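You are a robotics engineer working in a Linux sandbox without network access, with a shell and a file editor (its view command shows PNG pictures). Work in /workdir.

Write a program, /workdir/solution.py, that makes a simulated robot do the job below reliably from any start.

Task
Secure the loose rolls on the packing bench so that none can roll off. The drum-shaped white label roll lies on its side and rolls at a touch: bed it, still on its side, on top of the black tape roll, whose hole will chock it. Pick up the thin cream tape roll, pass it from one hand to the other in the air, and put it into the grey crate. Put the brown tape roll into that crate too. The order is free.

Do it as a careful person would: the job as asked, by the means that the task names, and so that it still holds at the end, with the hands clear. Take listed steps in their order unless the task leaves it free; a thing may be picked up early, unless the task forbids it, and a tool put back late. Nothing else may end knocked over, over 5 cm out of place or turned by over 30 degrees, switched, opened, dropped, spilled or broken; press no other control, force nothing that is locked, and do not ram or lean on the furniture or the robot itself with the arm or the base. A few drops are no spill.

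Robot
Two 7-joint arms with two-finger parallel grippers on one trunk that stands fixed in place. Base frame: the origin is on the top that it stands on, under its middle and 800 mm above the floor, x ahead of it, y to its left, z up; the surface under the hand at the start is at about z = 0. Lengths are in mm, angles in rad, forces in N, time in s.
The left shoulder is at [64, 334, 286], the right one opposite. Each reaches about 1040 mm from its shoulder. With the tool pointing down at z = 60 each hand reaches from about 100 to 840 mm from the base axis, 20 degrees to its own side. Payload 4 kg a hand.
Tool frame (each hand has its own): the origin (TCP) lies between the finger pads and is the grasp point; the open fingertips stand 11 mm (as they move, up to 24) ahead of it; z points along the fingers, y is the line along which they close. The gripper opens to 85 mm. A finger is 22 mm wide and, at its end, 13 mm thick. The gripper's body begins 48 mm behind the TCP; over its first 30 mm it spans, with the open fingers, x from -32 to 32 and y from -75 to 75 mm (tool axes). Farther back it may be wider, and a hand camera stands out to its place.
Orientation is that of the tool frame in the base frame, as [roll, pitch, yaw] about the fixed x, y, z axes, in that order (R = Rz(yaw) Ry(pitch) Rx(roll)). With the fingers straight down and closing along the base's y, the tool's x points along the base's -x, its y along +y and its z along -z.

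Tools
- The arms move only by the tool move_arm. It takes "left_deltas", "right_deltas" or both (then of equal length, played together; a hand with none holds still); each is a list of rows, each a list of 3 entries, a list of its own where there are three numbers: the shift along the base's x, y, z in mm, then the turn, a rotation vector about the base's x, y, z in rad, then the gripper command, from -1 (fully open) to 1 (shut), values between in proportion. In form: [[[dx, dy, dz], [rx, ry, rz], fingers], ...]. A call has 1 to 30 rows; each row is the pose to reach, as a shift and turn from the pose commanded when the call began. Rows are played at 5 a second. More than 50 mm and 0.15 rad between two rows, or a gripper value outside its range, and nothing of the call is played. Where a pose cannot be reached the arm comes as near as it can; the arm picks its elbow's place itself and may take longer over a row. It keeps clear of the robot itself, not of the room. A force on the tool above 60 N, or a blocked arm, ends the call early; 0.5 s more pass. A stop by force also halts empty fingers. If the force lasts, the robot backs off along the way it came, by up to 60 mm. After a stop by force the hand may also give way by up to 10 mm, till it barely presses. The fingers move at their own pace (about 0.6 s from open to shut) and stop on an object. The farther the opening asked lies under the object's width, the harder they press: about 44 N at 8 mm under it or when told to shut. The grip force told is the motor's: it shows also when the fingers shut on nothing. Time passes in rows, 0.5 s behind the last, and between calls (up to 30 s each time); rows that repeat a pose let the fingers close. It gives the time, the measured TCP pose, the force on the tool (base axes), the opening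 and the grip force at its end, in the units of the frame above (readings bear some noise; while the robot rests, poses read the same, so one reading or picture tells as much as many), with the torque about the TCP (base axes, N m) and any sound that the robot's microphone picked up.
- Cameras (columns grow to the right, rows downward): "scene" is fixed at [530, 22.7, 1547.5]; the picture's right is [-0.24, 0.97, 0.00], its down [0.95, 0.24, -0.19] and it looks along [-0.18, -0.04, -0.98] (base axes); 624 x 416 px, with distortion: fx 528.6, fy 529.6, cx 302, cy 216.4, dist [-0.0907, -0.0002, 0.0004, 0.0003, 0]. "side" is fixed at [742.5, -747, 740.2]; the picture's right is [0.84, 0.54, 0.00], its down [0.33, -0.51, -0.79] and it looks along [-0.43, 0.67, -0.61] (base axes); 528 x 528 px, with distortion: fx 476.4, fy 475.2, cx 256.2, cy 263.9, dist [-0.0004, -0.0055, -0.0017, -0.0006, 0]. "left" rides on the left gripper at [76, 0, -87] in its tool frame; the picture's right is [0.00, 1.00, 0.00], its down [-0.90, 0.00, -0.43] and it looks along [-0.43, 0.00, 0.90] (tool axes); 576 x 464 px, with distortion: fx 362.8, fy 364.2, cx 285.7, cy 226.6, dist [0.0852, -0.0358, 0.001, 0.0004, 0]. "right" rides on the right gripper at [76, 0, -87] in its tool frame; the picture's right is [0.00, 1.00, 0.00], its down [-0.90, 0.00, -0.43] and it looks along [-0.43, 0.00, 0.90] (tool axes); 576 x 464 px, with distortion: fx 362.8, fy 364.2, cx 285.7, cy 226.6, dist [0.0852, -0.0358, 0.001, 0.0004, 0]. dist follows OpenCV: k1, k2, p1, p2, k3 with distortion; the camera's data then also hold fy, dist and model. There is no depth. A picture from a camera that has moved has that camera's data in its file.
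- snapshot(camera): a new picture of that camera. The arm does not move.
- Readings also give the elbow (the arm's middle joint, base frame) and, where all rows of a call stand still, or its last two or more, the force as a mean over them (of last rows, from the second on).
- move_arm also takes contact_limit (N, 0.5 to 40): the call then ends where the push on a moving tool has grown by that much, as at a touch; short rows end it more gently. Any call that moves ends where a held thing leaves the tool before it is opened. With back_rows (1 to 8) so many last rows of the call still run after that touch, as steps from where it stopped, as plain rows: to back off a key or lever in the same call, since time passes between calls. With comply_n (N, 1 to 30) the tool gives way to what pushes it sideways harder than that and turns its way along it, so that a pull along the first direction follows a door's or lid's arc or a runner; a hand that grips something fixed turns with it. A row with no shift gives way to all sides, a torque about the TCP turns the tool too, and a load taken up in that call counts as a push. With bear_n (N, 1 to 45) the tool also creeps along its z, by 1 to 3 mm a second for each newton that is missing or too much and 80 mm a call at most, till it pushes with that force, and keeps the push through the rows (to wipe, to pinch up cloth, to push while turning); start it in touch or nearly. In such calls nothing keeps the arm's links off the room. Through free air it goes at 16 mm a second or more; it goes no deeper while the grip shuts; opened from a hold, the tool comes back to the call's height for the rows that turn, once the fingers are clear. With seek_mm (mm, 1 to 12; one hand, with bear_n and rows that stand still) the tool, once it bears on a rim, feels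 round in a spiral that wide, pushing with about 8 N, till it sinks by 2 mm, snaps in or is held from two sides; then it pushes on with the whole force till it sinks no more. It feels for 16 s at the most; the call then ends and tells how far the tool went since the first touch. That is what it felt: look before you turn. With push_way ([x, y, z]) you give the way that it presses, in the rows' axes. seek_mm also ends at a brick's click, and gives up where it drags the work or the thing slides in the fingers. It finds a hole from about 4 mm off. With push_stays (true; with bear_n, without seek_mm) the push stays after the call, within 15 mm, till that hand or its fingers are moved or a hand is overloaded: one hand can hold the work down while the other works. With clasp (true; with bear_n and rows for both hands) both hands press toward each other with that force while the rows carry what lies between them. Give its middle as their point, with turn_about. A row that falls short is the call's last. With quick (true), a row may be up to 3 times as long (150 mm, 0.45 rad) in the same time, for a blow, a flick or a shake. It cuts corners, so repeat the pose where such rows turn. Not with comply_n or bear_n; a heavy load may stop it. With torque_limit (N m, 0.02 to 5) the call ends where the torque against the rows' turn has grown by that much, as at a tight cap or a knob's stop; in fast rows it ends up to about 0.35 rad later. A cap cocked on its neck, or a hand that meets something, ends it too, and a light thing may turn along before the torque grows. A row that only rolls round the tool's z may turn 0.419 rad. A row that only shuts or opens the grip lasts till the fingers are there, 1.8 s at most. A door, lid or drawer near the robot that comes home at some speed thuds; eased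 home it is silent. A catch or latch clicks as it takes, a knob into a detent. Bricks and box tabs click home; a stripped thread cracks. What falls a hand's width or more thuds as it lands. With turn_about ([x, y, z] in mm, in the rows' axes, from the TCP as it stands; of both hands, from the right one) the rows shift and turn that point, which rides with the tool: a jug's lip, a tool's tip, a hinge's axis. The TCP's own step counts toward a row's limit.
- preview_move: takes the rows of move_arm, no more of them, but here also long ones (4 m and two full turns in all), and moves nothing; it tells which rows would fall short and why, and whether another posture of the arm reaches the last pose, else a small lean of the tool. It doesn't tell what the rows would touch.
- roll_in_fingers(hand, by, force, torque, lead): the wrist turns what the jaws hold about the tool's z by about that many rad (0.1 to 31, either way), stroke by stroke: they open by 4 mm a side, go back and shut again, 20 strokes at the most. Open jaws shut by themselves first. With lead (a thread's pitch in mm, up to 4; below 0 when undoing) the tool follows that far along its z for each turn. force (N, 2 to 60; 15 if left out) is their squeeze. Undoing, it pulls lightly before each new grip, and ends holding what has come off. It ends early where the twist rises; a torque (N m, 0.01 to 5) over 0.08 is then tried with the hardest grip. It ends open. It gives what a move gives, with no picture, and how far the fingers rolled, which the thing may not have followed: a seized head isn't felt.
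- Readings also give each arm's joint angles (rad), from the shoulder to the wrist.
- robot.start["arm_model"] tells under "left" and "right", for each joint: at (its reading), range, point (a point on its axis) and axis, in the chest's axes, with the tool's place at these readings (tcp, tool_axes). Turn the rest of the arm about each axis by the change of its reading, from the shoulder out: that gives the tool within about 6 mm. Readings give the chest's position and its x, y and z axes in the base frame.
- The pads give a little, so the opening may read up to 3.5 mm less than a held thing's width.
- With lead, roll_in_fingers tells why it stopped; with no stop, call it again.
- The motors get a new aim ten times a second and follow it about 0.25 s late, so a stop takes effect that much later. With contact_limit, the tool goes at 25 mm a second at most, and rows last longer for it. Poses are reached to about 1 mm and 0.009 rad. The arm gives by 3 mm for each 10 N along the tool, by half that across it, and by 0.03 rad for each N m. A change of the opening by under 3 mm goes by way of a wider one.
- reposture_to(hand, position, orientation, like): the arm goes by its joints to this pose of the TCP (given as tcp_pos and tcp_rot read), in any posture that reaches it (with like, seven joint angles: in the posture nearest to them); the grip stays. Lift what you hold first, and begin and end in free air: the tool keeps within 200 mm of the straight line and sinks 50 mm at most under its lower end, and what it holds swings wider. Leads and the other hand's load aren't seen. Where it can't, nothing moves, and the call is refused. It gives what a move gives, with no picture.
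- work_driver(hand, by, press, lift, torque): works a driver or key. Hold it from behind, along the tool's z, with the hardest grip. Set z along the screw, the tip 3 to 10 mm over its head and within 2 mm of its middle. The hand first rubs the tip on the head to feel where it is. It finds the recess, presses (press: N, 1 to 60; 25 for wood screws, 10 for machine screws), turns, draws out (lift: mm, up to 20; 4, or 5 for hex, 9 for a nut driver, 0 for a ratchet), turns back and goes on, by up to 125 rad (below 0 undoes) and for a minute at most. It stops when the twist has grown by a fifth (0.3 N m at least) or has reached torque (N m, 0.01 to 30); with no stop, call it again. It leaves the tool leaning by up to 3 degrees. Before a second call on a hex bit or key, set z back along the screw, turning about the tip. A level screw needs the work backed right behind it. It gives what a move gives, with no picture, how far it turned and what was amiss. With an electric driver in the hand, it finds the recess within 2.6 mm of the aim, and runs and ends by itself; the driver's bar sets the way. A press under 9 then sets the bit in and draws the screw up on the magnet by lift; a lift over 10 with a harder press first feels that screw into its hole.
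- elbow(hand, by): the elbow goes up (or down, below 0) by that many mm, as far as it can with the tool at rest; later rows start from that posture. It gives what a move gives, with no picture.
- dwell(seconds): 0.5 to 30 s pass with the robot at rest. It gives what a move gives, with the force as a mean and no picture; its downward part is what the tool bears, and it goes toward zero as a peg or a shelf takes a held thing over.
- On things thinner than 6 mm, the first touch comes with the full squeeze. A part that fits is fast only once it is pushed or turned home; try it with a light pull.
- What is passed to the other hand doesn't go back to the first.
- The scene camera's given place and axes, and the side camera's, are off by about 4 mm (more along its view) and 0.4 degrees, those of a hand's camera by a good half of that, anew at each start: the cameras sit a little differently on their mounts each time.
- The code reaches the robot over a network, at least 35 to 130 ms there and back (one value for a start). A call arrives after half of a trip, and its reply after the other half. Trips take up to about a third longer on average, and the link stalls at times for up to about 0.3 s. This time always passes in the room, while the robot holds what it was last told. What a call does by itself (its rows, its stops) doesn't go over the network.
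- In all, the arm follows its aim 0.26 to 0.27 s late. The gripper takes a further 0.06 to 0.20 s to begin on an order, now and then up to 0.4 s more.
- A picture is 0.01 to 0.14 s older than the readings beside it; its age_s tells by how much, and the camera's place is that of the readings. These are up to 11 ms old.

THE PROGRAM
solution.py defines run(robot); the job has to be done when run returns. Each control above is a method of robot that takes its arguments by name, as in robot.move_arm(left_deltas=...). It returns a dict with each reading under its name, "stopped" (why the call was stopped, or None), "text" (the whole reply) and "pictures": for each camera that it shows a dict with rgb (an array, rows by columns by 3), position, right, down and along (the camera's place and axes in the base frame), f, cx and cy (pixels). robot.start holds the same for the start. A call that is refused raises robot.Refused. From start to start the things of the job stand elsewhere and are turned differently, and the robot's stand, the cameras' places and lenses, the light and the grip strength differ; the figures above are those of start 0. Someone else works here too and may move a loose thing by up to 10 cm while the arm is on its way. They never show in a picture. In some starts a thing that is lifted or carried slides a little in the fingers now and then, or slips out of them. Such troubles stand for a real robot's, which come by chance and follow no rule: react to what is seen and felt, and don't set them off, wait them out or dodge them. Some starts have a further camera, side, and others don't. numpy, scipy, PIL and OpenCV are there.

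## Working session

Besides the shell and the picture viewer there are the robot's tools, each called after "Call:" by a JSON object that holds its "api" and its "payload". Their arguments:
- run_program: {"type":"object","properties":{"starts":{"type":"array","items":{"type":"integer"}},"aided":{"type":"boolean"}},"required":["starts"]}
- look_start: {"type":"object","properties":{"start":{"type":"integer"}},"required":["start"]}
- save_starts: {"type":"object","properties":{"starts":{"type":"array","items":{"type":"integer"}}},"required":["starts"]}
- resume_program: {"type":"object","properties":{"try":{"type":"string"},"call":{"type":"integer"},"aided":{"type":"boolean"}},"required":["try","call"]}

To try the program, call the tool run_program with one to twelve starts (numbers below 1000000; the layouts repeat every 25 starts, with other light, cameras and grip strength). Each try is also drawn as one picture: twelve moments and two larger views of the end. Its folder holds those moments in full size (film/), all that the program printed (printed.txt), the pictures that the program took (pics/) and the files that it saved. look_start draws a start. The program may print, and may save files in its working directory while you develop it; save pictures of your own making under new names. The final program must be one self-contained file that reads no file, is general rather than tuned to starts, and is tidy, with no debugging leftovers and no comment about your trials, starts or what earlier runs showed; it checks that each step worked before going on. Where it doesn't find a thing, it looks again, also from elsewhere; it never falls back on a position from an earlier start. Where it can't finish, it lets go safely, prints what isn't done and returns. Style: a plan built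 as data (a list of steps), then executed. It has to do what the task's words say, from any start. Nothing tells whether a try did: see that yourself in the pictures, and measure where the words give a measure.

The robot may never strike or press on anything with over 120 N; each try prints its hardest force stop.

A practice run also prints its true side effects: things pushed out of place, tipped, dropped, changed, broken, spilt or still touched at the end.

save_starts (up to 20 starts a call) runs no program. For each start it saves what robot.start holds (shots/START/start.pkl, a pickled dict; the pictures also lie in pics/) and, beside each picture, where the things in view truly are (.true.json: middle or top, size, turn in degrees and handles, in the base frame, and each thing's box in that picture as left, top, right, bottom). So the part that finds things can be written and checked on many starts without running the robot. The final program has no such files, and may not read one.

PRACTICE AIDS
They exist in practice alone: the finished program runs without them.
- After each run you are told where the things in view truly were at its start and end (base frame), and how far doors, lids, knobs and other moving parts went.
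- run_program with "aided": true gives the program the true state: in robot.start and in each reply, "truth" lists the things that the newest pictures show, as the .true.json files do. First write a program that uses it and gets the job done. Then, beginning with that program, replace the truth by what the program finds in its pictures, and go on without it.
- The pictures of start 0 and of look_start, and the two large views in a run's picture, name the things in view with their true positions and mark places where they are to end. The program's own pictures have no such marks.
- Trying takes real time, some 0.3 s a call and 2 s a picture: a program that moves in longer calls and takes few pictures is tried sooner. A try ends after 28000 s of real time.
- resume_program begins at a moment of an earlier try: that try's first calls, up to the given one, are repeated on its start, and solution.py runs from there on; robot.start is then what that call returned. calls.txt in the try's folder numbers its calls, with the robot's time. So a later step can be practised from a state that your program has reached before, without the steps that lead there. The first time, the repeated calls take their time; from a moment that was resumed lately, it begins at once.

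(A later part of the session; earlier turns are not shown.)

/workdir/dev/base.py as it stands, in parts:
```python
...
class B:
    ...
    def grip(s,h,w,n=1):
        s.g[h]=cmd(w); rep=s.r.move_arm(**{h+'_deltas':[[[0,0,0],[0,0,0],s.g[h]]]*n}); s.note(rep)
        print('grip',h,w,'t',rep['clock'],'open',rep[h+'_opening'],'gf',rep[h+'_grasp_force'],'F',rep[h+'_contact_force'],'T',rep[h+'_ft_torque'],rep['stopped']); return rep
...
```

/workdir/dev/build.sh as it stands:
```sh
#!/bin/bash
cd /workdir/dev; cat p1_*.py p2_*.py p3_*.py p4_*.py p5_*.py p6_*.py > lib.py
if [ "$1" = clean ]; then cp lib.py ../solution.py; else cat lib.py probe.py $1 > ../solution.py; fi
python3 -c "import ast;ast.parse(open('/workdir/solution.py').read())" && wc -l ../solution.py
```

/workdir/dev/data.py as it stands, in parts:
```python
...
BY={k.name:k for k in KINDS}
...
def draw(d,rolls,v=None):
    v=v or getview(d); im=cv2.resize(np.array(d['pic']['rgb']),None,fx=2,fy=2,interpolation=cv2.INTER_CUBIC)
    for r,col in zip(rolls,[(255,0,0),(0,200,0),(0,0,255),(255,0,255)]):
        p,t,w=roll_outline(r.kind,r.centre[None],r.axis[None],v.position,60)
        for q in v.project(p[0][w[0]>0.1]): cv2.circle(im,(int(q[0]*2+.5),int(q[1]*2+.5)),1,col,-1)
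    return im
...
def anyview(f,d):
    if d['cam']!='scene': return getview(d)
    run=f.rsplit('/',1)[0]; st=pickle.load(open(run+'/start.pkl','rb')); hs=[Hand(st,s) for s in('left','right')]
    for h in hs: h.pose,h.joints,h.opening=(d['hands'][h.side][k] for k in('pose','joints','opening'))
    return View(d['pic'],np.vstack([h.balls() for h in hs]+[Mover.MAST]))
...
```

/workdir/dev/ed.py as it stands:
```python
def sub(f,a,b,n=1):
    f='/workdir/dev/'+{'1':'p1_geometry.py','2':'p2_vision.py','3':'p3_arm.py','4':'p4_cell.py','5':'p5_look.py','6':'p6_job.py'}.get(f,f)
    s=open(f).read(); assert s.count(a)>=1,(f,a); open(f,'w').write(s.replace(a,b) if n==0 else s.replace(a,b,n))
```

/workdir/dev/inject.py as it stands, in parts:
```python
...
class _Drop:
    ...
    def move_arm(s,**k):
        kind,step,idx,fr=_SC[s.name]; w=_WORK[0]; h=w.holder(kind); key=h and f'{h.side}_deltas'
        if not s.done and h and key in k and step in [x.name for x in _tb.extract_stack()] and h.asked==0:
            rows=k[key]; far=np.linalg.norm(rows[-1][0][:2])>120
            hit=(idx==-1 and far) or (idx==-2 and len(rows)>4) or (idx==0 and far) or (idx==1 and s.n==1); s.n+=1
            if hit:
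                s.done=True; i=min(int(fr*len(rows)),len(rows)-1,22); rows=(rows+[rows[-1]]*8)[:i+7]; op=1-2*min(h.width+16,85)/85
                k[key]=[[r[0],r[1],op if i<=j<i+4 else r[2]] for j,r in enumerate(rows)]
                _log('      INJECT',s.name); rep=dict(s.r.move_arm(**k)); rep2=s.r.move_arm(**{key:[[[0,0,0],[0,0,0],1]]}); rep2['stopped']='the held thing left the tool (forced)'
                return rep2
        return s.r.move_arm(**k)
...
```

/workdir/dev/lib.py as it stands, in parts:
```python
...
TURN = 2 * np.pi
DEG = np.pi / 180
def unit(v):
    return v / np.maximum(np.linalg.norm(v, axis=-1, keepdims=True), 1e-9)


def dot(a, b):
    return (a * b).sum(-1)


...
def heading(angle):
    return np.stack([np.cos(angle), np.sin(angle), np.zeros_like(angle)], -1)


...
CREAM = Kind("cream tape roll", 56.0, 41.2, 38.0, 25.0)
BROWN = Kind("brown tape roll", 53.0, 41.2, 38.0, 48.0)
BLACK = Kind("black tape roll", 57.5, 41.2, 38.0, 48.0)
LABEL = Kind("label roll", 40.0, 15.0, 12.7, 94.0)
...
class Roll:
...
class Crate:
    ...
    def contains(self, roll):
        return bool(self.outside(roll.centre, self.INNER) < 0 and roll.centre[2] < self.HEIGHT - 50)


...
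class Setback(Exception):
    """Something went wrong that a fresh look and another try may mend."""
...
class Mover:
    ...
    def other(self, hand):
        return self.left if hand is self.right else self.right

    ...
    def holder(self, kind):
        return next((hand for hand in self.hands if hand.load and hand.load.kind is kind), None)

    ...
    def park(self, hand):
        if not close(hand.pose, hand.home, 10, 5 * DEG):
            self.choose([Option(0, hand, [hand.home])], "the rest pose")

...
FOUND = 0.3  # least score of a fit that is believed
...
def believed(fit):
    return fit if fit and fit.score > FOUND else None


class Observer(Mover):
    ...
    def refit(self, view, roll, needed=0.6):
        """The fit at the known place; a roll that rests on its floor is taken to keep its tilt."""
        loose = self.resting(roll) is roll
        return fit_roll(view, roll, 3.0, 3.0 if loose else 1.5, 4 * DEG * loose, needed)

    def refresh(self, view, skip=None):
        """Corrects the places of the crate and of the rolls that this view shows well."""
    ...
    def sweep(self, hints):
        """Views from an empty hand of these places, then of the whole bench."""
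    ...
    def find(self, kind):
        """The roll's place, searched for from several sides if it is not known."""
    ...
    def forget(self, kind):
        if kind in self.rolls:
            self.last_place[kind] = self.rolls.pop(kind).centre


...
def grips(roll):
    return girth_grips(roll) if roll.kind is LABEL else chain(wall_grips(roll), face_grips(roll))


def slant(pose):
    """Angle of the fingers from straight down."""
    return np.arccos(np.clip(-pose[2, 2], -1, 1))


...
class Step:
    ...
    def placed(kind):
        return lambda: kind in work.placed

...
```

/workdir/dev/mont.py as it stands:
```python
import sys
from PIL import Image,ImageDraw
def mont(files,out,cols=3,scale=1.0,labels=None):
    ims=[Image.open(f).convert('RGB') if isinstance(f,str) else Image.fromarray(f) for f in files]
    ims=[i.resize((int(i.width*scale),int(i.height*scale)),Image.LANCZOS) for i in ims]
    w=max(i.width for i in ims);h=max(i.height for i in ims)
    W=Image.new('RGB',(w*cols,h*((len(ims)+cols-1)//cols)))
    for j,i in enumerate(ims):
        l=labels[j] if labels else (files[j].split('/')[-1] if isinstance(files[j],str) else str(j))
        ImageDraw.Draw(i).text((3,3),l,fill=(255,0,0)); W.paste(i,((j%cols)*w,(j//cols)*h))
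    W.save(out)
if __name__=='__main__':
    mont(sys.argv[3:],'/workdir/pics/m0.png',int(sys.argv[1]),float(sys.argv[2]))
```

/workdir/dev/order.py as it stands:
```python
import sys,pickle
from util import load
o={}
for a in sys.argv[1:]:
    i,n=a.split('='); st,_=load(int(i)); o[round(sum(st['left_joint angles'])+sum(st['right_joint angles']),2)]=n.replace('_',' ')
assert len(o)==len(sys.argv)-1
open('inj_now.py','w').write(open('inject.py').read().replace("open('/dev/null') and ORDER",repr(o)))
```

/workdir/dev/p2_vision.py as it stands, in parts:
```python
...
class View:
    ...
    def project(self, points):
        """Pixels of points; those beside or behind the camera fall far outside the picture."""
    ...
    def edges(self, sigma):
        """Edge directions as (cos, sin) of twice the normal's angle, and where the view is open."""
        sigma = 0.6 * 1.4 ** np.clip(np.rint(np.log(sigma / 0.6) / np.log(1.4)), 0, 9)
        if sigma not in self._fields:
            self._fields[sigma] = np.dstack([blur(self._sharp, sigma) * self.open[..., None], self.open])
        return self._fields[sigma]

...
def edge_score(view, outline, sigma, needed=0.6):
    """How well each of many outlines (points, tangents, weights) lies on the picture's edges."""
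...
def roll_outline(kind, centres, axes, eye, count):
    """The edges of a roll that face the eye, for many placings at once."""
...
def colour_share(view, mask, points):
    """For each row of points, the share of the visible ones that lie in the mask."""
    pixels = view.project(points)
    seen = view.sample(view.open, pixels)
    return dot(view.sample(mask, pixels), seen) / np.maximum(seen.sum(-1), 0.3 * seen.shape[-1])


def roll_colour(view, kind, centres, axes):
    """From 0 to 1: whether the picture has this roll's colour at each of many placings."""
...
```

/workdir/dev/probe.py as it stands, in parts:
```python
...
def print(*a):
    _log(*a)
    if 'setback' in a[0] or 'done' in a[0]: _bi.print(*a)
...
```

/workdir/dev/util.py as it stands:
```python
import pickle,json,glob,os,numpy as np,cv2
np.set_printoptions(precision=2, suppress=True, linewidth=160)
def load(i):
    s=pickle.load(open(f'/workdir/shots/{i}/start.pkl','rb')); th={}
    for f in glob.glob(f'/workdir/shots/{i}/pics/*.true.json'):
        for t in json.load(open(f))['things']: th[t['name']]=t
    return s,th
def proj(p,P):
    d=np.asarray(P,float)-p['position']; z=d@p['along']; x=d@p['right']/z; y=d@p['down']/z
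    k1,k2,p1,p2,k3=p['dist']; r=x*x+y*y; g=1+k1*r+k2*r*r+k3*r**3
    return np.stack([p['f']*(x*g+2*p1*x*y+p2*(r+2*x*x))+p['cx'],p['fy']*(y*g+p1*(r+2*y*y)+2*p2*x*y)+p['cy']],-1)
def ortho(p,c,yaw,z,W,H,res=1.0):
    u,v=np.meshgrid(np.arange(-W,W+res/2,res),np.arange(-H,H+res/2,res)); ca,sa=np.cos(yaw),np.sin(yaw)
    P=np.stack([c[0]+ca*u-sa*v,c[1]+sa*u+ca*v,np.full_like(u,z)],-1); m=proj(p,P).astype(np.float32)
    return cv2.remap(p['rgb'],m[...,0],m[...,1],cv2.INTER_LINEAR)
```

View /workdir/pics/m0.png

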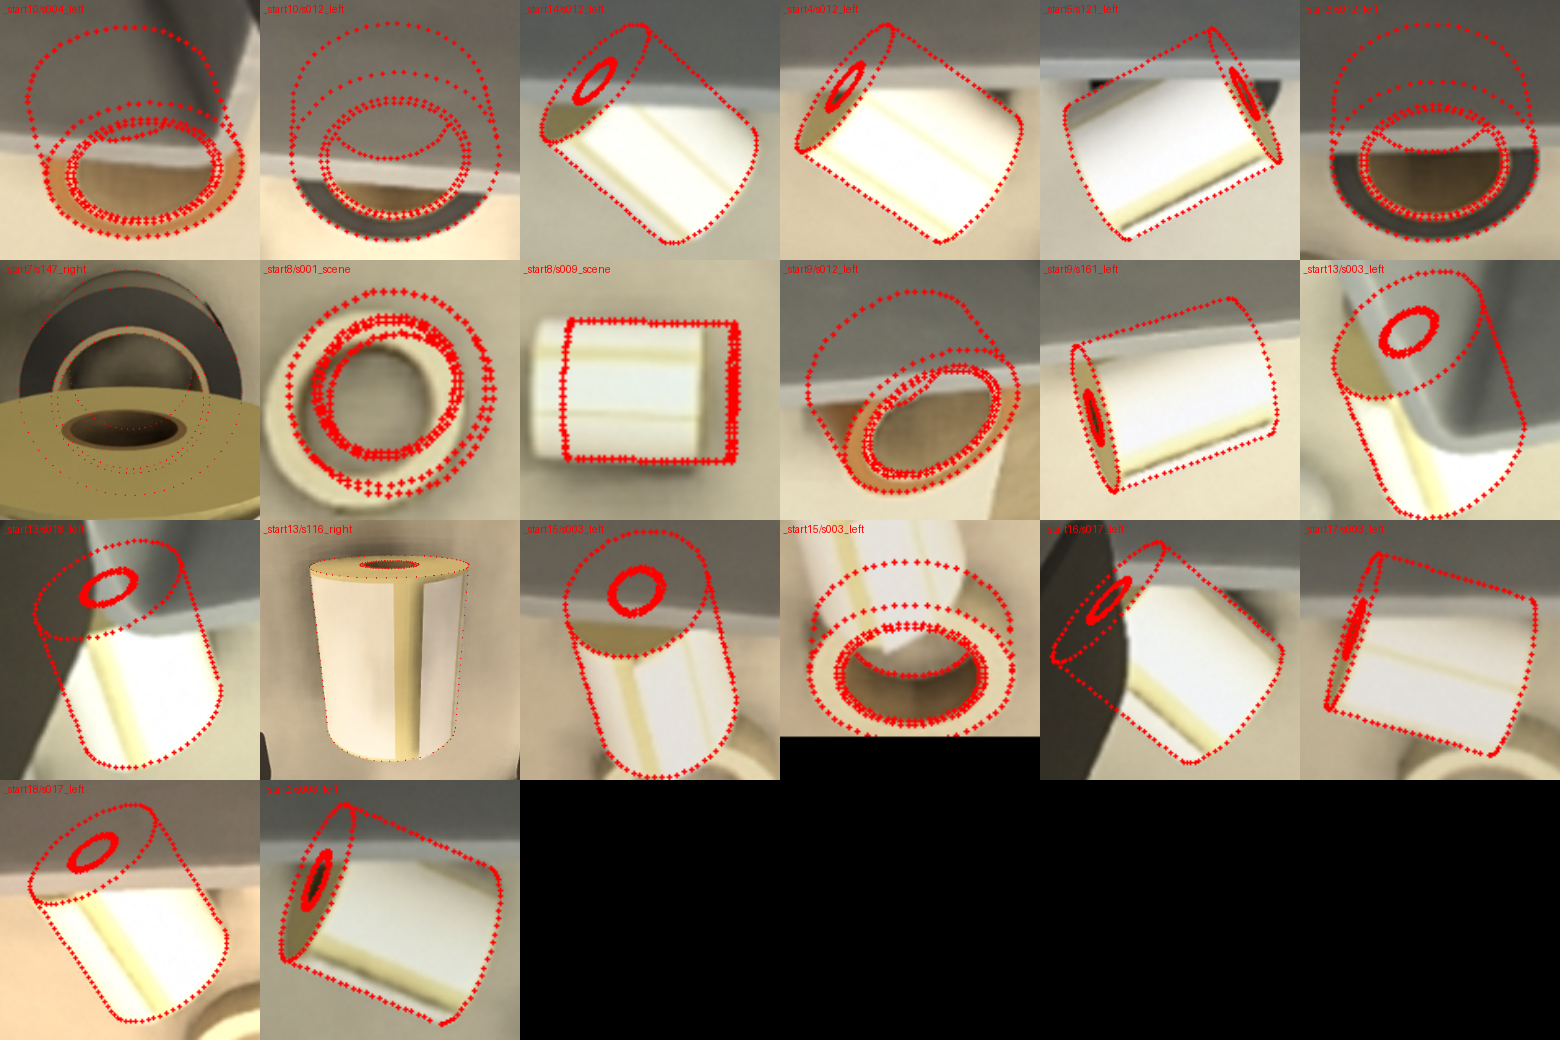

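```bash
cd /workdir/runs; for s in 1 2 24 13 0 16; do echo "== $s"; grep -A17 "INJECT" 008_start$s/log.txt | cut -c1-150 | grep -v "  m #.*move" ; done; echo; grep -B4 -A8 "brown tape roll slipped" 008_start16/log.txt | cut -c1-190; grep -B3 -A1 "brown tape roll slipped" 008_start15/log.txt | cut -c1-190; grep -c INJECT 008_start22/log.txt
```

```text
== 1
      INJECT cream late
  setback: the right arm was stopped on its way
pass the cream tape roll to the other hand
    chose the hand-over: right cost -5 0.1s slant 90 x[ 0.9  0.  -0.5]
    in_air #42 0.2s cream s0.52 c[451.9 116.4 329.5] tilt85.9 yaw84 ERR[-0.1 -0.6 -0.5] T(179,85)
    load right cream [-0.1 45.8 10.6] [ -7.1  -0.5 -56.9]
    chose the held roll: left cost 7 0.1s slant 94 x[-0.  -0.1 -1. ]
    in_air #46 0.3s cream s0.43 c[452.3 115.5 330.4] tilt85.3 yaw84 ERR[ 0.3 -1.5  0.4] T(178,86)
    in_air #48 0.3s cream s0.46 c[452.2 116.  330.4] tilt85.6 yaw84 ERR[ 0.2 -1.   0.4] T(178,86)
== 2
      INJECT cream end
  setback: the right arm was stopped on its way
pass the cream tape roll to the other hand
    chose the hand-over: right cost -5 0.1s slant 90 x[-0.9 -0.  -0.5]
    in_air #36 0.3s cream s0.56 c[400.4 118.5 330.1] tilt89.3 yaw89 ERR[ 0.4 -0.5 -0.9] T(179,91)
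    load right cream [ -0.1 -46.4  14.8] [  0.9  -0.  -57.3]
    chose the held roll: left cost 6 0.1s slant 89 x[-0.5  0.  -0.9]
    in_air #40 0.2s cream s0.46 c[400.4 117.1 330.8] tilt89.7 yaw90 ERR[ 0.4 -1.9  0.8] T(179,91)
    in_air #42 0.2s cream s0.48 c[400.3 117.9 330.5] tilt89.3 yaw89 ERR[ 0.3 -1.1  0.5] T(179,91)
== 24
      INJECT label over
  setback: the right arm was stopped on its way
bed the label roll on the black tape roll
    chose the black tape roll: right cost 1 0.1s slant 0 x[-0. -1.  0.]
    in_air #107 0.5s label s0.51 c[ 509.7 -293.6   88.3] tilt89.8 yaw90 ERR[ 0.7 -0.6  0.3] T(90,8)
    load right label [ 2.9 -0.3 42. ] [-57.3   0.1  -0. ]
    locate #107 0.2s black s0.45 c[ 510.3 -299.5   24. ] tilt0.0 yaw0 ERR[ 0.3 -0.5  0. ] T(76,0)
      T 226.4 #110 label roll [512.0, -283.0, 85.0] -> [509.0, -284.0, 84.0] yaw -91.0 tilt 16
  setback: the label roll slipped out of the right hand
pick up the label roll
      m #114 t236.9 repo r [ 410 -400  485] o72.1 F[-0.2  0.7 -0.6] q[-0.1  0.1  0.1  1.1 -0.   1.9 -1.4]  
    chose the rest pose: right cost 0 0.1s slant 0 x[ 0. -1.  0.]
== 13
      INJECT cream taken
  setback: the cream tape roll slipped out of the left hand
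pick up the cream tape roll
    chose a lookout: left cost 4 0.3s slant 0 x[-0.5  0.9  0. ]
    spot #61 1.3s ('None', 'label roll')
    spot #61 2.3s cream s0.52 c[379.6  53.3  17. ] tilt0.0 yaw0 ERR[-0.4 -0.7  0. ] T(103,180)
      m #62 t145.6 repo l [420  76 330] o85.4 F[ 0.1 -0.1 -0.7] q[ 0.9  0.3  0.5  1.4 -0.1  1.4 -2.6]  
    chose the cream tape roll: left cost 0 0.5s slant 0 x[-0.5  0.9  0. ]
    locate #65 0.2s cream s0.57 c[379.9  53.1  17. ] tilt0.0 yaw0 ERR[-0.1 -0.9  0. ] T(103,180)
    locate #67 0.2s cream s0.56 c[380.3  53.4  17. ] tilt0.0 yaw0 ERR[ 0.3 -0.6  0. ] T(103,180)
== 0
      INJECT brown end
  setback: the brown tape roll slipped out of the right hand
pick up the brown tape roll
    chose the rest pose: right cost 0 0.1s slant 0 x[ 0. -1.  0.]
    chose a lookout: left cost 2 0.2s slant 0 x[-0.5  0.9  0. ]
    spot #86 0.6s brown s0.47 c[479.8 175.1  28.5] tilt0.0 yaw0 ERR[-1.2  1.1  0.5] T(24,0)
    chose the brown tape roll: left cost 0 0.1s slant 0 x[-0.5  0.9  0. ]
    locate #90 0.2s brown s0.55 c[480.8 174.5  28.5] tilt0.0 yaw0 ERR[-0.2  0.5  0.5] T(24,0)
    locate #92 0.2s brown s0.56 c[481.1 174.5  28.5] tilt0.0 yaw0 ERR[0.1 0.5 0.5] T(24,0)
== 16
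      INJECT label mid
  setback: the label roll slipped out of the right hand
pick up the label roll
    chose a lookout: right cost 13 0.8s slant 20 x[ 0.  -1.  -0.2]
    spot #129 5.0s label s0.43 c[ 410.5 -119.3   40. ] tilt90.0 yaw122 ERR[ 0.5 -1.3  0. ] T(122,31)
    chose the label roll: right cost 30 0.1s slant 0 x[ 0.5 -0.8  0. ]
    locate #132 0.2s label s0.50 c[ 410.5 -117.6   40. ] tilt90.0 yaw122 ERR[0.5 0.4 0. ] T(122,31)
    locate #134 0.2s label s0.46 c[ 410.1 -117.3   40. ] tilt90.0 yaw122 ERR[0.1 0.7 0. ] T(122,31)

      m #72 t154.8 move r [ 518 -295   41] o16.8 F[-0.5  0.2 -0.4] q[ 0.   0.7 -0.1  1.8  0.1  0.6 -1.7]  
      m #73 t156.0 move r [ 518 -294   62] o16.8 F[-0.1  0.5 -2.4] q[ 0.   0.7 -0.1  1.8  0.1  0.7 -1.7]  
      m #74 t157.3 move r [ 518 -294  120] o0.0 F[ 0.6 -0.1  0.5] q[ 0.   0.6 -0.1  1.7  0.1  0.8 -1.7]  
      m #76 t160.1 move r [ 518 -294  120] o27.0 F[-0.3 -0.1 -0.4] q[ 0.   0.6 -0.1  1.7  0.1  0.8 -1.7]  
  setback: the brown tape roll slipped out of the right hand
pick up the brown tape roll
      m #79 t166.3 move r [ 477 -342  489] o27.0 F[ 0.3 -0.4 -0.8] q[ 0.1  0.3  0.2  0.9 -0.   1.9 -2.5]  
      m #80 t167.7 move r [ 477 -342  489] o85.0 F[-0.3 -0.2  0. ] q[ 0.1  0.3  0.2  0.9 -0.   1.9 -2.5]  
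    chose a lookout: right cost 4 0.5s slant 0 x[-0.9 -0.5  0. ]
    spot #82 14.7s brown s0.38 c[ 573.3 -294.2   24. ] tilt0.0 yaw0 ERR[-0.7 -2.2  0. ] T(161,0)
      m #84 t188.0 move r [ 542 -264  147] o85.0 F[0.  0.1 0.4] q[ 0.1  0.6  0.   1.6 -0.   1.  -2.5]  
      m #85 t189.7 move r [ 543 -265  146] o42.0 F[ 0.3 -0.6  1. ] q[ 0.1  0.6  0.   1.6 -0.   1.  -2.5]  
    chose the brown tape roll: right cost 1 0.5s slant 0 x[-0.7 -0.7 -0. ]
put the brown tape roll into the crate
      m #75 t166.9 move r [ 615 -292  278] o0.1 F[-0.4  0.1  1.6] q[-0.1  0.6 -0.3  1.1  0.2  1.4 -1.8] stopped in row 6 (right hand): the held thing left the tool; the commanded  ['heard:th
      m #77 t169.6 move r [ 615 -292  277] o26.7 F[ 0.2  0.  -0.2] q[-0.1  0.6 -0.3  1.1  0.2  1.4 -1.8]  
  setback: the brown tape roll slipped out of the right hand
pick up the brown tape roll
--
      INJECT brown mid
      m #98 t205.2 move r [506  53 291] o0.0 F[ 0.  -0.2 -0.1] q[ 0.5  0.7 -0.6  0.9  0.4  1.5 -0.7] the held thing left the tool (forced) 
      m #100 t207.9 move r [506  53 291] o27.1 F[-0.4  0.   0. ] q[ 0.5  0.7 -0.6  0.9  0.4  1.5 -0.7]  
  setback: the brown tape roll slipped out of the right hand
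pick up the brown tape roll
0
```

```bash
cd /workdir/dev; python3 - <<'E'
from ed import sub
sub('2','''def peaks(centres''','''def credibility(view, fit):
    """A fit's score, lowered if its colour is wrong or if only some of its sides lie on edges."""
    placing = fit.centre[None], fit.axis[None]
    points, tangents, weights = roll_outline(fit.kind, *placing, view.position, 72)
    pixels = view.project(points[0])
    normals = unit(view.project(points[0] + 0.2 * tangents[0]) - pixels)[:, ::-1] * [1, -1]
    normals *= np.sign(dot(normals, pixels - view.project(fit.centre)))[:, None]
    sides = weights * np.maximum(heading(np.arange(16) * TURN / 16)[:, :2] @ normals.T - 0.7, 0)
    weaker_half = np.sort(edge_score(view, (points, tangents, sides), 0.6, needed=0.2))[:8].mean()
    return float(min(fit.score, 1.7 * weaker_half) * roll_colour(view, fit.kind, *placing)[0])


def peaks(centres''')
sub('2','''    return [replace(fit, score=fit.score * float(roll_colour(view, kind, fit.centre[None], fit.axis[None])[0]))
            for fit in fits]
''','''    return [replace(fit, score=credibility(view, fit)) for fit in fits]
''')
sub('2','''for i in peaks(centres, scores, 4, 15.0)]''','''for i in peaks(centres, scores, 8, 20.0)]''')
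sub('5','''        if thorough and not (fit and fit.score > FOUND + 0.1):''','''        if thorough and kind is not BLACK and not (fit and fit.score > FOUND + 0.1):''')
sub('5','''        """Views from an empty hand of these places, then of the whole bench."""
        for place in chain(hints, product((300, 650), (-250, 150)), product((300, 650), (-600, 550))):
''','''        """Views from an empty hand of these places, then of the whole bench from its middle outward."""
        for place in chain(hints, (place[::-1] for place in product((-200, 150, -500, 500), (450, 200, 700)))):
''')
sub('5','''    def _hints(self, kind):''','''    def look_into_crate(self):
        view = next(self.sweep([self.crate.centre]), None)
        if not view:
            raise Setback("no clear way to look into the crate")
        self.refresh(view)
        return view

    def _hints(self, kind):''')
sub('6','''        view = next(self.sweep([self.crate.centre]), None)
        if not view:
            raise Setback("no clear way to look into the crate")
        self.refresh(view)
        for kind in self.placed - {LABEL}:
            fit = believed(self.refit(view, self.rolls[kind]))
            if not fit:
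                self.forget(kind)
                self.placed.discard(kind)
                if self.crate.contains(self.find(kind)):
                    self.placed.add(kind)
''','''        view = self.look_into_crate()
        for kind in self.placed - {LABEL}:
            if not believed(self.refit(view, self.rolls[kind])):
                self.forget(kind)
            self.check_stowed(kind)
''')
sub('6','''        hand, crate = self.holder(kind), self.crate
        self.park(self.other(hand))
        spots = []
''','''        if self.doubt:
            self.look_into_crate()
        hand, crate = self.holder(kind), self.crate
        self.park(self.other(hand))
        spots = []
''')
sub('6','''        if not self.crate.contains(self.find(kind)):
            raise Setback(f"the {kind.name} is not in the crate")
        self.placed.add(kind)
''','''        self.check_stowed(kind)

    def check_stowed(self, kind):
        self.placed.discard(kind)
        if not self.crate.contains(self.find(kind)):
            raise Setback(f"the {kind.name} is not in the crate")
        self.placed.add(kind)
''')
sub('6','''(0, 14, -14, 28, -28), (1, -1)):''','''(0, 14, -14, 28, -28, 42, -42), (1, -1)):''')
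sub('6','''for grip in grips(roll) if slant(grip.pose) < 52 * DEG]''','''for grip in grips(roll) if slant(grip.pose) < 78 * DEG]''')
sub('6','''        else:
            raise Setback(f"no clear way to the {kind.name}")
''','''        else:
            self.forget(kind)
            raise Setback(f"no clear way to the {kind.name}")
''')
E
cat > resume.py <<'E'


_run3=run
def run(robot):
    _bi.print(sorted(robot.start))
    if 'arm_model' not in robot.start: robot.start['arm_model']=_pk.load(open(STARTPKL,'rb'))['arm_model']
    _run3(robot)
E
sed "s#STARTPKL#'/workdir/runs/008_start21/start.pkl'#" resume.py > res_now.py; ./build.sh res_now.py; sed -n 30,42p ../runs/008_start21/calls.txt | cut -c1-150
cat > t11.py <<'E'
from data import *
import collections
cv2.setNumThreads(1)
R=pickle.load(open('feat.pkl','rb')); by=collections.defaultdict(list); out=collections.defaultdict(list)
for r in R: by[r['f']].append(r)
for f,rs in by.items():
    v=anyview(f,pickle.load(open(f,'rb')))
    for r in rs:
        if r['pos']!='held': out[r['kind'],r['pos']].append(credibility(v,Roll(BY[r['kind']],*r['fit'],r['edge'])))
for k in sorted(out): print(k,len(out[k]),np.sort(out[k])[::-1][:8] if k[1][0]=='N' else np.percentile(out[k],[2,5,10,20,50]))
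E
python3 t11.py
```

```text
1616 ../solution.py
30 86.7 s move_arm
31 86.8 s snapshot
32 88.3 s preview_move
33 90.3 s move_arm
34 94.1 s move_arm
35 94.9 s move_arm
36 96.5 s dwell
37 97.8 s move_arm
38 100.3 s dwell
39 100.5 s preview_move
40 104.4 s move_arm
41 105.6 s move_arm
42 105.8 s preview_move
('black tape roll', 'NEGfree') 156 [0.4  0.38 0.38 0.35 0.34 0.34 0.32 0.31]
('black tape roll', 'bench') 80 [0.07 0.2  0.39 0.43 0.46]
('brown tape roll', 'NEGfree') 7 [ 0.12  0.1   0.09  0.08  0.04  0.01 -0.06]
('brown tape roll', 'bench') 129 [0.14 0.33 0.38 0.4  0.45]
('brown tape roll', 'crate') 28 [0.44 0.45 0.46 0.48 0.53]
('cream tape roll', 'NEG') 3 [0.23 0.21 0.2 ]
('cream tape roll', 'NEGfree') 208 [0.23 0.21 0.21 0.21 0.21 0.2  0.18 0.14]
('cream tape roll', 'bench') 140 [0.35 0.45 0.46 0.48 0.5 ]
('cream tape roll', 'crate') 29 [0.5  0.5  0.51 0.52 0.55]
('label roll', 'NEG') 78 [0.08 0.08 0.07 0.06 0.04 0.04 0.04 0.04]
('label roll', 'NEGfree') 226 [0.39 0.33 0.33 0.32 0.31 0.3  0.26 0.26]
('label roll', 'bed') 24 [0.23 0.27 0.31 0.39 0.5 ]
('label roll', 'bench') 114 [0.02 0.2  0.32 0.38 0.44]
```

```bash
cd /workdir/dev; cat > t12.py <<'E'
from data import *
from mont import mont
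R=pickle.load(open('feat.pkl','rb')); ims=[];nm=[]
for r in R:
    if r['pos'][0]=='N' and r['kind'][0]=='l' and r['low8']>0.13:
        d=pickle.load(open(r['f'],'rb')); v=anyview(r['f'],d); roll=Roll(BY[r['kind']],*r['fit'],r['edge']); s=credibility(v,roll)
        if s<0.22: continue
        print(r['f'][14:],round(s,2),r['other'],roll.centre,roll.tilt/DEG)
        im=draw(d,[roll],v); c=(v.project(roll.centre)*2).astype(int); h=int(150/r['px'])
        im=cv2.copyMakeBorder(im,h,h,h,h,0)[c[1]:c[1]+2*h,c[0]:c[0]+2*h]; ims.append(cv2.resize(im,(200,200))); nm.append('%.2f'%s)
mont(ims[:12],'/workdir/pics/m0.png',6,1,nm[:12])
E
python3 t12.py
```

```text
008_start1/s017_left.pkl 0.33 True [ 455.85 -207.26   80.91] 49.036839565150764
008_start1/s017_left.pkl 0.33 True [ 455.81 -207.32   80.86] 49.03459855589582
008_start13/s083_left.pkl 0.39 True [340.26 134.83  42.48] 0.6717401730101247
008_start13/s083_left.pkl 0.32 True [329.06 112.85  50.96] 40.45635819735376
008_start15/s009_right.pkl 0.26 True [ 391.63 -356.36   48.81] 22.312560061661443
008_start15/s009_right.pkl 0.26 True [ 391.61 -356.17   48.44] 22.26299196389036
008_start17/s009_right.pkl 0.25 True [ 594.38 -345.9    58.55] 5.1955479965687275
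008_start2/s009_right.pkl 0.24 True [ 464.89 -363.53   44.98] 25.277400085232834
008_start24/s060_left.pkl 0.31 True [466.42 180.82  42.16] 3.356147789266048
008_start24/s060_left.pkl 0.3 True [466.23 179.93  41.86] 4.141583741365945
008_start24/s060_left.pkl 0.24 True [478.81 158.71  12.66] 27.957300551589952
```

View /workdir/pics/m0.png

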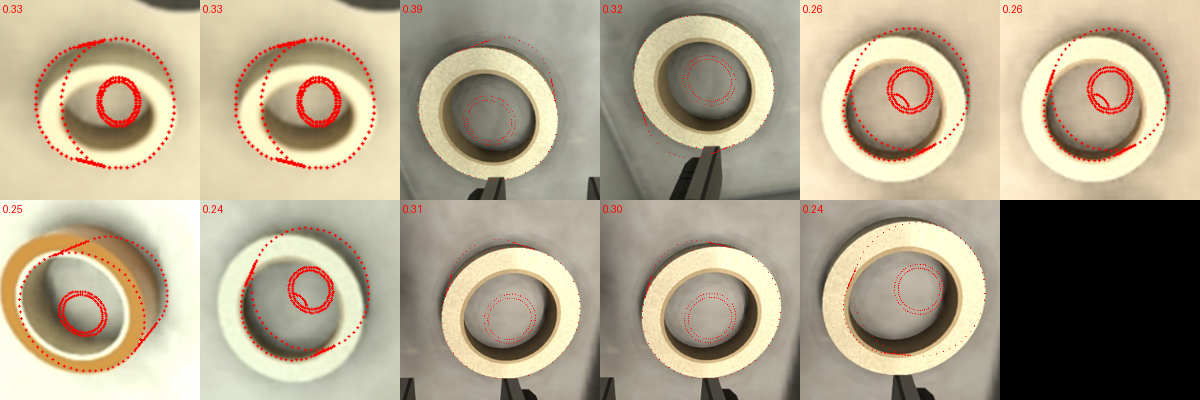

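Call:
{"api": "resume_program", "payload": {"try": "runs/008_start21", "call": 41, "aided": true}}

```text
start 21: the program ran to its end; ended at 458 s after 179 calls; force stops 0; side effects: none; picture: runs/009_start21/film.png
truly, at the start (base frame, mm): label roll middle [275.0, -118.0, 40.0], turned 163.0 degrees; duct tape middle [539.0, -216.0, 24.0], turned -93.0 degrees; masking tape middle [303.0, -254.0, 13.0], turned -22.0 degrees; weighing tote middle [400.0, 160.0, 90.0], turned -180.0 degrees; parcel tape roll middle [581.0, -383.0, 24.0], turned 172.0 degrees; right box flap middle [230.0, -528.0, 319.0], turned to 112.0 degrees (shut 0.0, open 110.0); front box flap middle [424.0, -710.0, 316.0], turned to 108.0 degrees (shut 0.0, open 110.0)
truly, at the end (base frame, mm): label roll middle [529.0, -213.0, 87.0], turned 165.0 degrees; duct tape middle [540.0, -216.0, 24.0], turned -93.0 degrees; masking tape middle [320.0, 160.0, 17.0], turned 112.0 degrees; weighing tote middle [400.0, 160.0, 90.0], turned -180.0 degrees; parcel tape roll middle [480.0, 159.0, 28.0], turned 173.0 degrees; right box flap middle [230.0, -528.0, 319.0], turned to 112.0 degrees (shut 0.0, open 110.0); front box flap middle [424.0, -710.0, 316.0], turned to 108.0 degrees (shut 0.0, open 110.0)
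truly, parts that move: right box flap turns from 0 (shut) to 110 (open) degrees: 112 at the start, 112 to 112 on the way, 112 at the end; front box flap turns from 0 (shut) to 110 (open) degrees: 108 at the start, 108 to 108 on the way, 108 at the end
['arm_model', 'chest axes', 'chest position', 'clock', 'left_contact_force', 'left_elbow', 'left_ft_torque', 'left_grasp_force', 'left_joint angles', 'left_mean force', 'left_opening', 'left_tcp_pos', 'left_tcp_rot', 'pictures', "right joints allow a turn about the tool's z of", 'right_contact_force', 'right_elbow', 'right_ft_torque', 'right_grasp_force', 'right_joint angles', 'right_mean force', 'right_opening', 'right_tcp_pos', 'right_tcp_rot', 'stopped', 'text', 'truth']
  setback: the label roll slipped out of the right hand
  setback: the label roll lies askew on the black roll
all done
```

```bash
cd /workdir/runs; sed -n '/pick up the cream/,/pass the/p' 009_start21/log.txt | cut -c1-170 | head -24;  sed -n '/pick up the label/,$p' 009_start21/log.txt | cut -c1-190 | head -90
```

```text
pick up the cream tape roll
      m #25 t218.1 move r [400 -83 207] o85.4 F[-0.2 -0.3  0.4] q[ 0.3  0.3 -0.2  1.9 -0.2  0.9 -1.9]  
      m #26 t219.3 move r [402 -82 207] o51.2 F[ 1.4  0.8 -0.7] q[ 0.3  0.3 -0.2  1.9 -0.2  0.9 -1.8]  
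    chose the cream tape roll: right cost 39 0.1s slant 15 x[ 0.  -1.  -0.3]
    locate #27 0.4s cream s0.63 c[401.2 -42.4  56. ] tilt90.0 yaw2 ERR[ 0.2 -0.4  2. ] T(92,90)
      m #28 t221.3 move r [402 -67 145] o51.2 F[ 0.5 -0.5  0.8] q[ 0.4  0.4 -0.2  1.9 -0.3  0.7 -1.8]  
    locate #29 0.2s cream s0.63 c[400.8 -42.4  56. ] tilt90.0 yaw2 ERR[-0.2 -0.4  2. ] T(92,90)
      m #30 t222.5 move r [402 -66 145] o51.2 F[ 0.   0.2 -0.2] q[ 0.4  0.4 -0.2  1.9 -0.3  0.7 -1.8]  
      m #31 t225.1 move r [402 -56 107] o51.2 F[ 0.  -1.  -0.6] q[ 0.4  0.5 -0.2  2.  -0.3  0.6 -1.8]  
      m #32 t226.3 move r [402 -56 107] o24.8 F[0.9 1.1 0.2] q[ 0.4  0.5 -0.2  2.  -0.3  0.6 -1.8]  
      m #33 t227.5 move r [402 -62 126] o24.8 F[0.5 0.1 0.3] q[ 0.4  0.5 -0.2  2.  -0.3  0.6 -1.8]  
      m #34 t228.7 move r [402 -78 184] o24.8 F[-0.6 -0.4 -1.7] q[ 0.4  0.4 -0.1  1.9 -0.3  0.8 -1.8]  
    in_air #35 0.3s cream s0.62 c[401.3 -63.3 131. ] tilt89.9 yaw2 ERR[0.3 0.7 0. ] T(92,90)
    load right cream [ 0.  -0.2 54.9] [ -0.2 -57.3  -0.1]
pass the cream tape roll to the other hand
pick up the label roll
      m #92 t330.3 move r [436 158 288] o39.3 F[ 1.   0.5 -0.2] q[ 0.9  0.8  0.1  0.7 -0.1  1.6 -2.4]  
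      m #93 t333.9 move r [ 274 -116  290] o39.3 F[ 0.4 -0.5 -0.4] q[ 0.7  0.  -0.1  1.9  0.   1.2 -1.1]  
      m #94 t335.3 move r [ 274 -118  144] o39.3 F[-0.2 -0.4 -0.1] q[ 0.7  0.2 -0.1  2.2  0.   0.7 -1.1]  
      m #95 t336.7 move r [ 274 -118  144] o85.1 F[ 0.4 -0.4  0. ] q[ 0.7  0.2 -0.1  2.2  0.   0.7 -1.1]  
    chose the label roll: right cost 5 0.2s slant 0 x[ 1.  -0.3  0. ]
    locate #96 0.2s label s0.44 c[ 275.7 -118.2   40. ] tilt90.0 yaw163 ERR[ 0.7 -0.2  0. ] T(163,3)
      m #97 t338.5 move r [ 276 -117   78] o85.1 F[0.2 0.  0.3] q[ 0.7  0.4 -0.1  2.3  0.1  0.4 -1.2]  
    locate #98 0.2s label s0.40 c[ 275.3 -118.4   40. ] tilt90.0 yaw163 ERR[ 0.3 -0.4  0. ] T(163,3)
      m #99 t339.8 move r [ 276 -118   79] o85.1 F[-0.5 -0.2  0.3] q[ 0.7  0.4 -0.1  2.3  0.1  0.4 -1.2]  
      m #100 t342.6 move r [ 276 -119   37] o85.1 F[ 1.  -0.6 -0.7] q[ 0.7  0.5 -0.   2.3  0.1  0.3 -1.2]  
      m #101 t344.1 move r [ 276 -119   37] o79.1 F[-0.1 -0.2  2.6] q[ 0.7  0.5 -0.   2.3  0.1  0.3 -1.2]  
      m #102 t345.4 move r [ 276 -119   57] o79.1 F[ 0.6  0.3 -2.6] q[ 0.7  0.5 -0.1  2.3  0.1  0.4 -1.2]  
      m #103 t346.8 move r [ 275 -119  117] o79.1 F[ 0.4  1.8 -3.1] q[ 0.7  0.3 -0.1  2.2  0.   0.6 -1.1]  
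    in_air #104 0.3s label s0.46 c[ 274.5 -118.5  119.3] tilt89.9 yaw163 ERR[-0.5 -0.5 -0.7] T(163,3)
    load right label [-0.8  0.  -1.9] [-57.3  -0.   -0.2]
bed the label roll on the black tape roll
      m #106 t352.4 move r [ 459 -187  123] o0.0 F[-0.9  1.3  0.8] q[ 0.3  0.5 -0.1  1.9  0.1  0.8 -0.7] stopped in row 8 (right hand): the held thing left the tool; the commanded  
      m #108 t355.4 move r [ 458 -186  123] o85.0 F[ 0.1 -0.5 -0.4] q[ 0.3  0.5 -0.1  1.9  0.1  0.8 -0.7]  
  setback: the label roll slipped out of the right hand
pick up the label roll
      m #111 t362.0 move r [ 458 -285  487] o85.0 F[ 0.8  0.  -0.6] q[ 0.2  0.2  0.2  1.  -0.1  1.9 -1.6]  
    chose a lookout: right cost 5 0.3s slant 0 x[-0. -1.  0.]
    spot #113 9.2s label s0.42 c[ 348.3 -146.7   40. ] tilt90.0 yaw162 ERR[ 0.3 -0.7  0. ] T(163,2)
      m #115 t377.5 move r [ 348 -146  142] o85.0 F[ 1.5 -0.4 -0.7] q[ 0.5  0.3 -0.1  2.1  0.1  0.7 -0.9]  
    chose the label roll: right cost 5 0.2s slant 0 x[ 1.  -0.3 -0. ]
    locate #116 0.3s label s0.45 c[ 348.3 -146.6   40. ] tilt90.0 yaw163 ERR[ 0.3 -0.6  0. ] T(163,2)
      m #117 t379.4 move r [ 348 -147   79] o85.0 F[-0.6 -0.3  0.2] q[ 0.5  0.5 -0.1  2.2  0.1  0.5 -1. ]  
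    locate #118 0.3s label s0.42 c[ 348.2 -146.7   40. ] tilt90.0 yaw163 ERR[ 0.2 -0.7  0. ] T(163,2)
      m #119 t380.7 move r [ 348 -147   79] o85.0 F[-0.3 -0.5  0.2] q[ 0.5  0.5 -0.1  2.2  0.1  0.5 -1. ]  
      m #120 t383.5 move r [ 349 -146   37] o85.0 F[-0.2 -0.2  0. ] q[ 0.5  0.6 -0.1  2.2  0.1  0.4 -1. ]  
      m #121 t385.3 move r [ 349 -146   37] o79.6 F[-0.1 -0.3  0.3] q[ 0.5  0.6 -0.1  2.2  0.1  0.4 -1. ]  
      m #122 t386.5 move r [ 348 -146   58] o79.6 F[ 0.2 -0.7 -3. ] q[ 0.5  0.5 -0.1  2.2  0.1  0.4 -1. ]  
      m #123 t387.7 move r [ 348 -146  118] o79.6 F[-0.2  0.2 -2.6] q[ 0.5  0.4 -0.1  2.1  0.1  0.6 -0.9]  
    in_air #124 0.4s label s0.46 c[ 346.9 -146.5  119.9] tilt90.0 yaw163 ERR[-0.1 -0.5 -1.1] T(163,2)
    load right label [-0.5  0.3 -1.9] [-57.3  -0.4  -0.3]
bed the label roll on the black tape roll
      m #126 t393.7 move r [ 529 -213  125] o79.6 F[-0.7  0.8 -3.7] q[ 0.2  0.6 -0.1  1.6  0.1  0.9 -0.6]  
    chose the black tape roll: right cost 0 0.2s slant 0 x[ 1.  -0.3  0. ]
    in_air #127 0.4s label s0.47 c[ 528.5 -213.6  127. ] tilt89.8 yaw165 ERR[ 0.5 -0.6 -1. ] T(165,2)
    load right label [-0.3  0.3 -2. ] [-57.3  -0.4  -0. ]
    locate #127 0.2s black s0.56 c[ 539.6 -216.1   24. ] tilt0.0 yaw0 ERR[ 0.6 -0.1  0. ] T(87,0)
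      m #128 t395.7 move r [ 529 -213  104] o79.6 F[ 0.3 -0.2 -4.1] q[ 0.2  0.6 -0.1  1.7  0.1  0.8 -0.6]  
    in_air #129 0.4s label s0.47 c[ 528.1 -213.   106.2] tilt89.7 yaw165 ERR[ 0.1 -0.  -0.8] T(165,2)
    load right label [-0.6  0.2 -2.2] [-57.3  -0.4  -0.3]
    locate #129 0.2s black s0.57 c[ 539.4 -215.9   24. ] tilt0.0 yaw0 ERR[0.4 0.1 0. ] T(87,0)
      m #130 t397.3 move r [ 529 -213   95] o79.6 F[ 0.5  0.8 -3.4] q[ 0.2  0.7 -0.1  1.7  0.1  0.8 -0.6]  
      m #131 t398.9 move r [ 529 -212   85] o79.6 F[-0.2 -0.3 -4.4] q[ 0.2  0.7 -0.1  1.7  0.1  0.8 -0.6] stopped in row 5 (right hand): the force on the tool changed by as much as  
    in_air #132 0.4s label s0.47 c[ 528.1 -212.4   87.1] tilt90.0 yaw165 ERR[ 0.1 -0.4 -0.9] T(165,2)
    load right label [-0.6  0.5 -2. ] [-57.3  -0.4  -0.4]
    locate #132 0.3s black s0.55 c[ 539.3 -216.    24. ] tilt0.0 yaw0 ERR[0.3 0.  0. ] T(87,0)
      T 400.5 #133 label roll [528.0, -212.0, 88.0] -> [526.0, -212.0, 84.0] yaw 163.0 tilt 10
      m #133 t400.5 move r [ 528 -212   85] o85.1 F[-0.1 -0.4  0.6] q[ 0.2  0.7 -0.1  1.7  0.1  0.8 -0.6]  
      m #134 t401.9 move r [ 528 -213  109] o85.1 F[ 0.4 -0.7  0.4] q[ 0.2  0.6 -0.1  1.7  0.1  0.8 -0.6]  
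      m #135 t403.0 move r [ 528 -212  145] o85.1 F[-0.5 -0.1 -0.3] q[ 0.2  0.6 -0.1  1.6  0.1  0.9 -0.5]  
      m #137 t404.4 move r [ 557 -213  236] o85.1 F[ 0.1 -0.4  0.3] q[ 0.1  0.5 -0.1  1.4  0.1  1.2 -0.3]  
    chose a lookout: right cost 1 0.1s slant 0 x[ 1. -0.  0.]
    spot #139 2.8s ('None', 'label roll')
    locate #139 3.1s label s0.39 c[ 526.9 -212.1   85.3] tilt74.3 yaw163 ERR[ 0.9 -0.1  1.3] T(163,10)
    locate #139 0.2s black s0.58 c[ 540.1 -215.9   24. ] tilt0.0 yaw0 ERR[1.1 0.1 0. ] T(87,0)
  setback: the label roll lies askew on the black roll
pick up the label roll
      m #141 t411.8 move r [ 537 -215  187] o85.1 F[ 0.8  0.2 -0.6] q[ 0.2  0.6 -0.1  1.4 -0.   1.2 -0.5]  
    chose the label roll: right cost 11 0.1s slant 6 x[ 0.9 -0.3 -0.1]
    locate #142 0.4s label s0.45 c[ 526.2 -212.1   83.2] tilt79.8 yaw163 ERR[ 0.2 -0.1 -0.8] T(163,10)
      m #143 t413.8 move r [ 526 -212  122] o85.1 F[0.8 0.5 0.2] q[ 0.2  0.6 -0.1  1.7  0.   0.9 -0.6]  
    locate #144 0.4s label s0.48 c[ 526.2 -212.2   83.5] tilt79.9 yaw163 ERR[ 0.2 -0.2 -0.5] T(163,10)
      m #145 t415.2 move r [ 527 -212  123] o85.1 F[0.1 0.6 0.4] q[ 0.2  0.6 -0.1  1.7  0.   0.9 -0.6]  
      m #146 t418.0 move r [ 525 -212   80] o85.1 F[-0.5  0.6  0.3] q[ 0.2  0.7 -0.   1.7  0.   0.8 -0.6]  
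      m #147 t419.8 move r [ 525 -212   80] o79.8 F[ 0.7 -0.2 -0.2] q[ 0.2  0.7 -0.   1.7  0.   0.8 -0.6]  
      m #148 t421.0 move r [ 526 -212  100] o79.8 F[ 0.9 -0.7 -2.4] q[ 0.2  0.6 -0.   1.7  0.   0.8 -0.6]  
      m #149 t422.4 move r [ 525 -212  160] o79.8 F[-0.2 -0.6 -3.9] q[ 0.2  0.6 -0.1  1.6  0.   1.  -0.6]  
    in_air #150 0.4s label s0.49 c[ 525.6 -211.8  164.1] tilt79.8 yaw163 ERR[-0.4  0.2 -0.9] T(163,10)
    load right label [ 0.7  0.1 -3.8] [-56.4   0.3 -10.2]
bed the label roll on the black tape roll
      m #152 t427.5 move r [ 530 -213  125] o79.8 F[ 0.1  0.  -2.7] q[ 0.3  0.5 -0.   1.8  0.1  0.6 -0.6]  
    chose the black tape roll: right cost 7 0.2s slant 10 x[ 0.9 -0.3  0.2]
    in_air #153 0.3s label s0.50 c[ 529.4 -213.   128.5] tilt89.8 yaw165 ERR[ 0.4  0.  -0.5] T(165,0)
    load right label [ 0.4 -0.1 -3.4] [-56.4   0.2 -10.2]
    locate #153 0.2s black s0.66 c[ 539.7 -215.8   24. ] tilt0.0 yaw0 ERR[0.7 0.2 0. ] T(87,0)
      m #154 t429.5 move r [ 527 -212  101] o79.8 F[ 0.1  0.  -3.6] q[ 0.3  0.6  0.   1.9  0.1  0.6 -0.7]  
    in_air #155 0.3s label s0.51 c[ 526.8 -212.8  104.3] tilt89.9 yaw165 ERR[-0.2  0.2 -0.7] T(165,0)
    load right label [ 0.6  0.4 -3.6] [-56.4   0.3 -10.2]
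    locate #155 0.3s black s0.68 c[ 539.5 -216.1   24. ] tilt0.0 yaw0 ERR[ 0.5 -0.1  0. ] T(87,0)
      m #156 t431.1 move r [ 529 -213   95] o79.8 F[ 0.2  0.7 -4.4] q[ 0.3  0.6  0.   1.9  0.1  0.5 -0.7]  
      m #157 t432.7 move r [ 528 -213   84] o79.8 F[-0.8 -0.1 -2.1] q[ 0.3  0.6  0.   1.9  0.1  0.5 -0.7] stopped in row 5 (right hand): the force on the tool changed by as much as  
    in_air #158 0.4s label s0.50 c[ 527.6 -213.    87. ] tilt89.9 yaw165 ERR[-0.4  0.  -1. ] T(165,0)
    load right label [ 0.2  0.3 -3.5] [-56.4   0.3 -10.3]
    locate #158 0.2s black s0.66 c[ 539.3 -216.    24. ] tilt0.0 yaw0 ERR[-0.7 -0.   0. ] T(87,0)
      m #159 t434.5 move r [ 529 -213   84] o85.2 F[-0.4  0.1 -0.3] q[ 0.3  0.6  0.   1.9  0.1  0.5 -0.7]  
```

```bash
cd /workdir/dev; python3 - <<'E'
from ed import sub
sub('2','''    mask, needed = {
        CREAM: lambda: ((light > -0.6) & (red < 0.09) & (yellow > -0.12) & (yellow < 0.2), 0.85),
        BROWN: lambda: ((red > 0.15) & (yellow > 0.33), 0.3),
        BLACK: lambda: ((light < -0.42) & (red < 0.09) & (yellow < 0.13), 0.65),
        LABEL: lambda: ((red < 0.09) & ((light > -0.15) | ((light > -0.7) & (yellow > 0.14))), 0.7),
    }[kind]()
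''','''    if kind is LABEL:
        ends = (red < 0.09) & (light > -0.9) & (yellow > 0.13)
        mask, needed = ends | ((red < 0.09) & (light > -0.2)), 0.7
    elif kind is CREAM:
        ends = mask = (light > -0.6) & (red < 0.09) & (yellow > -0.12) & (yellow < 0.2)
        needed = 0.85
    elif kind is BROWN:
        ends = mask = (red > 0.15) & (yellow > 0.33)
        needed = 0.3
    else:
        ends = mask = (light < -0.42) & (red < 0.09) & (yellow < 0.13)
        needed = 0.65
''')
sub('2','''frontal * colour_share(view, mask, face)''','''frontal * colour_share(view, ends, face)''')
E
./build.sh; python3 t11.py; sed -i "s/far=np.linalg.norm(rows\[-1\]\[0\]\[:2\])>120/far=np.linalg.norm(rows[-1][0][:2])>100/" inject.py; python3 order.py 17=label_late 19=label_early 21=cream_mid 12=cream_mid 23=cream_mid 3=brown_mid 4=brown_late 5=label_late 6=brown_mid 8=label_mid 14=cream_mid 20=label_late && ./build.sh inj_now.py
```

```text
1615 ../solution.py
('black tape roll', 'NEGfree') 156 [0.4  0.38 0.38 0.35 0.34 0.34 0.32 0.31]
('black tape roll', 'bench') 80 [0.07 0.2  0.39 0.43 0.46]
('brown tape roll', 'NEGfree') 7 [ 0.12  0.1   0.09  0.08  0.04  0.01 -0.06]
('brown tape roll', 'bench') 129 [0.14 0.33 0.38 0.4  0.45]
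('brown tape roll', 'crate') 28 [0.44 0.45 0.46 0.48 0.53]
('cream tape roll', 'NEG') 3 [0.23 0.21 0.2 ]
('cream tape roll', 'NEGfree') 208 [0.23 0.21 0.21 0.21 0.21 0.2  0.18 0.14]
('cream tape roll', 'bench') 140 [0.35 0.45 0.46 0.48 0.5 ]
('cream tape roll', 'crate') 29 [0.5  0.5  0.51 0.52 0.55]
('label roll', 'NEG') 78 [0.08 0.08 0.07 0.06 0.05 0.04 0.04 0.04]
('label roll', 'NEGfree') 226 [0.39 0.33 0.31 0.3  0.21 0.21 0.2  0.17]
('label roll', 'bed') 24 [0.23 0.26 0.29 0.39 0.5 ]
('label roll', 'bench') 114 [0.02 0.2  0.32 0.38 0.44]
1646 ../solution.py
```

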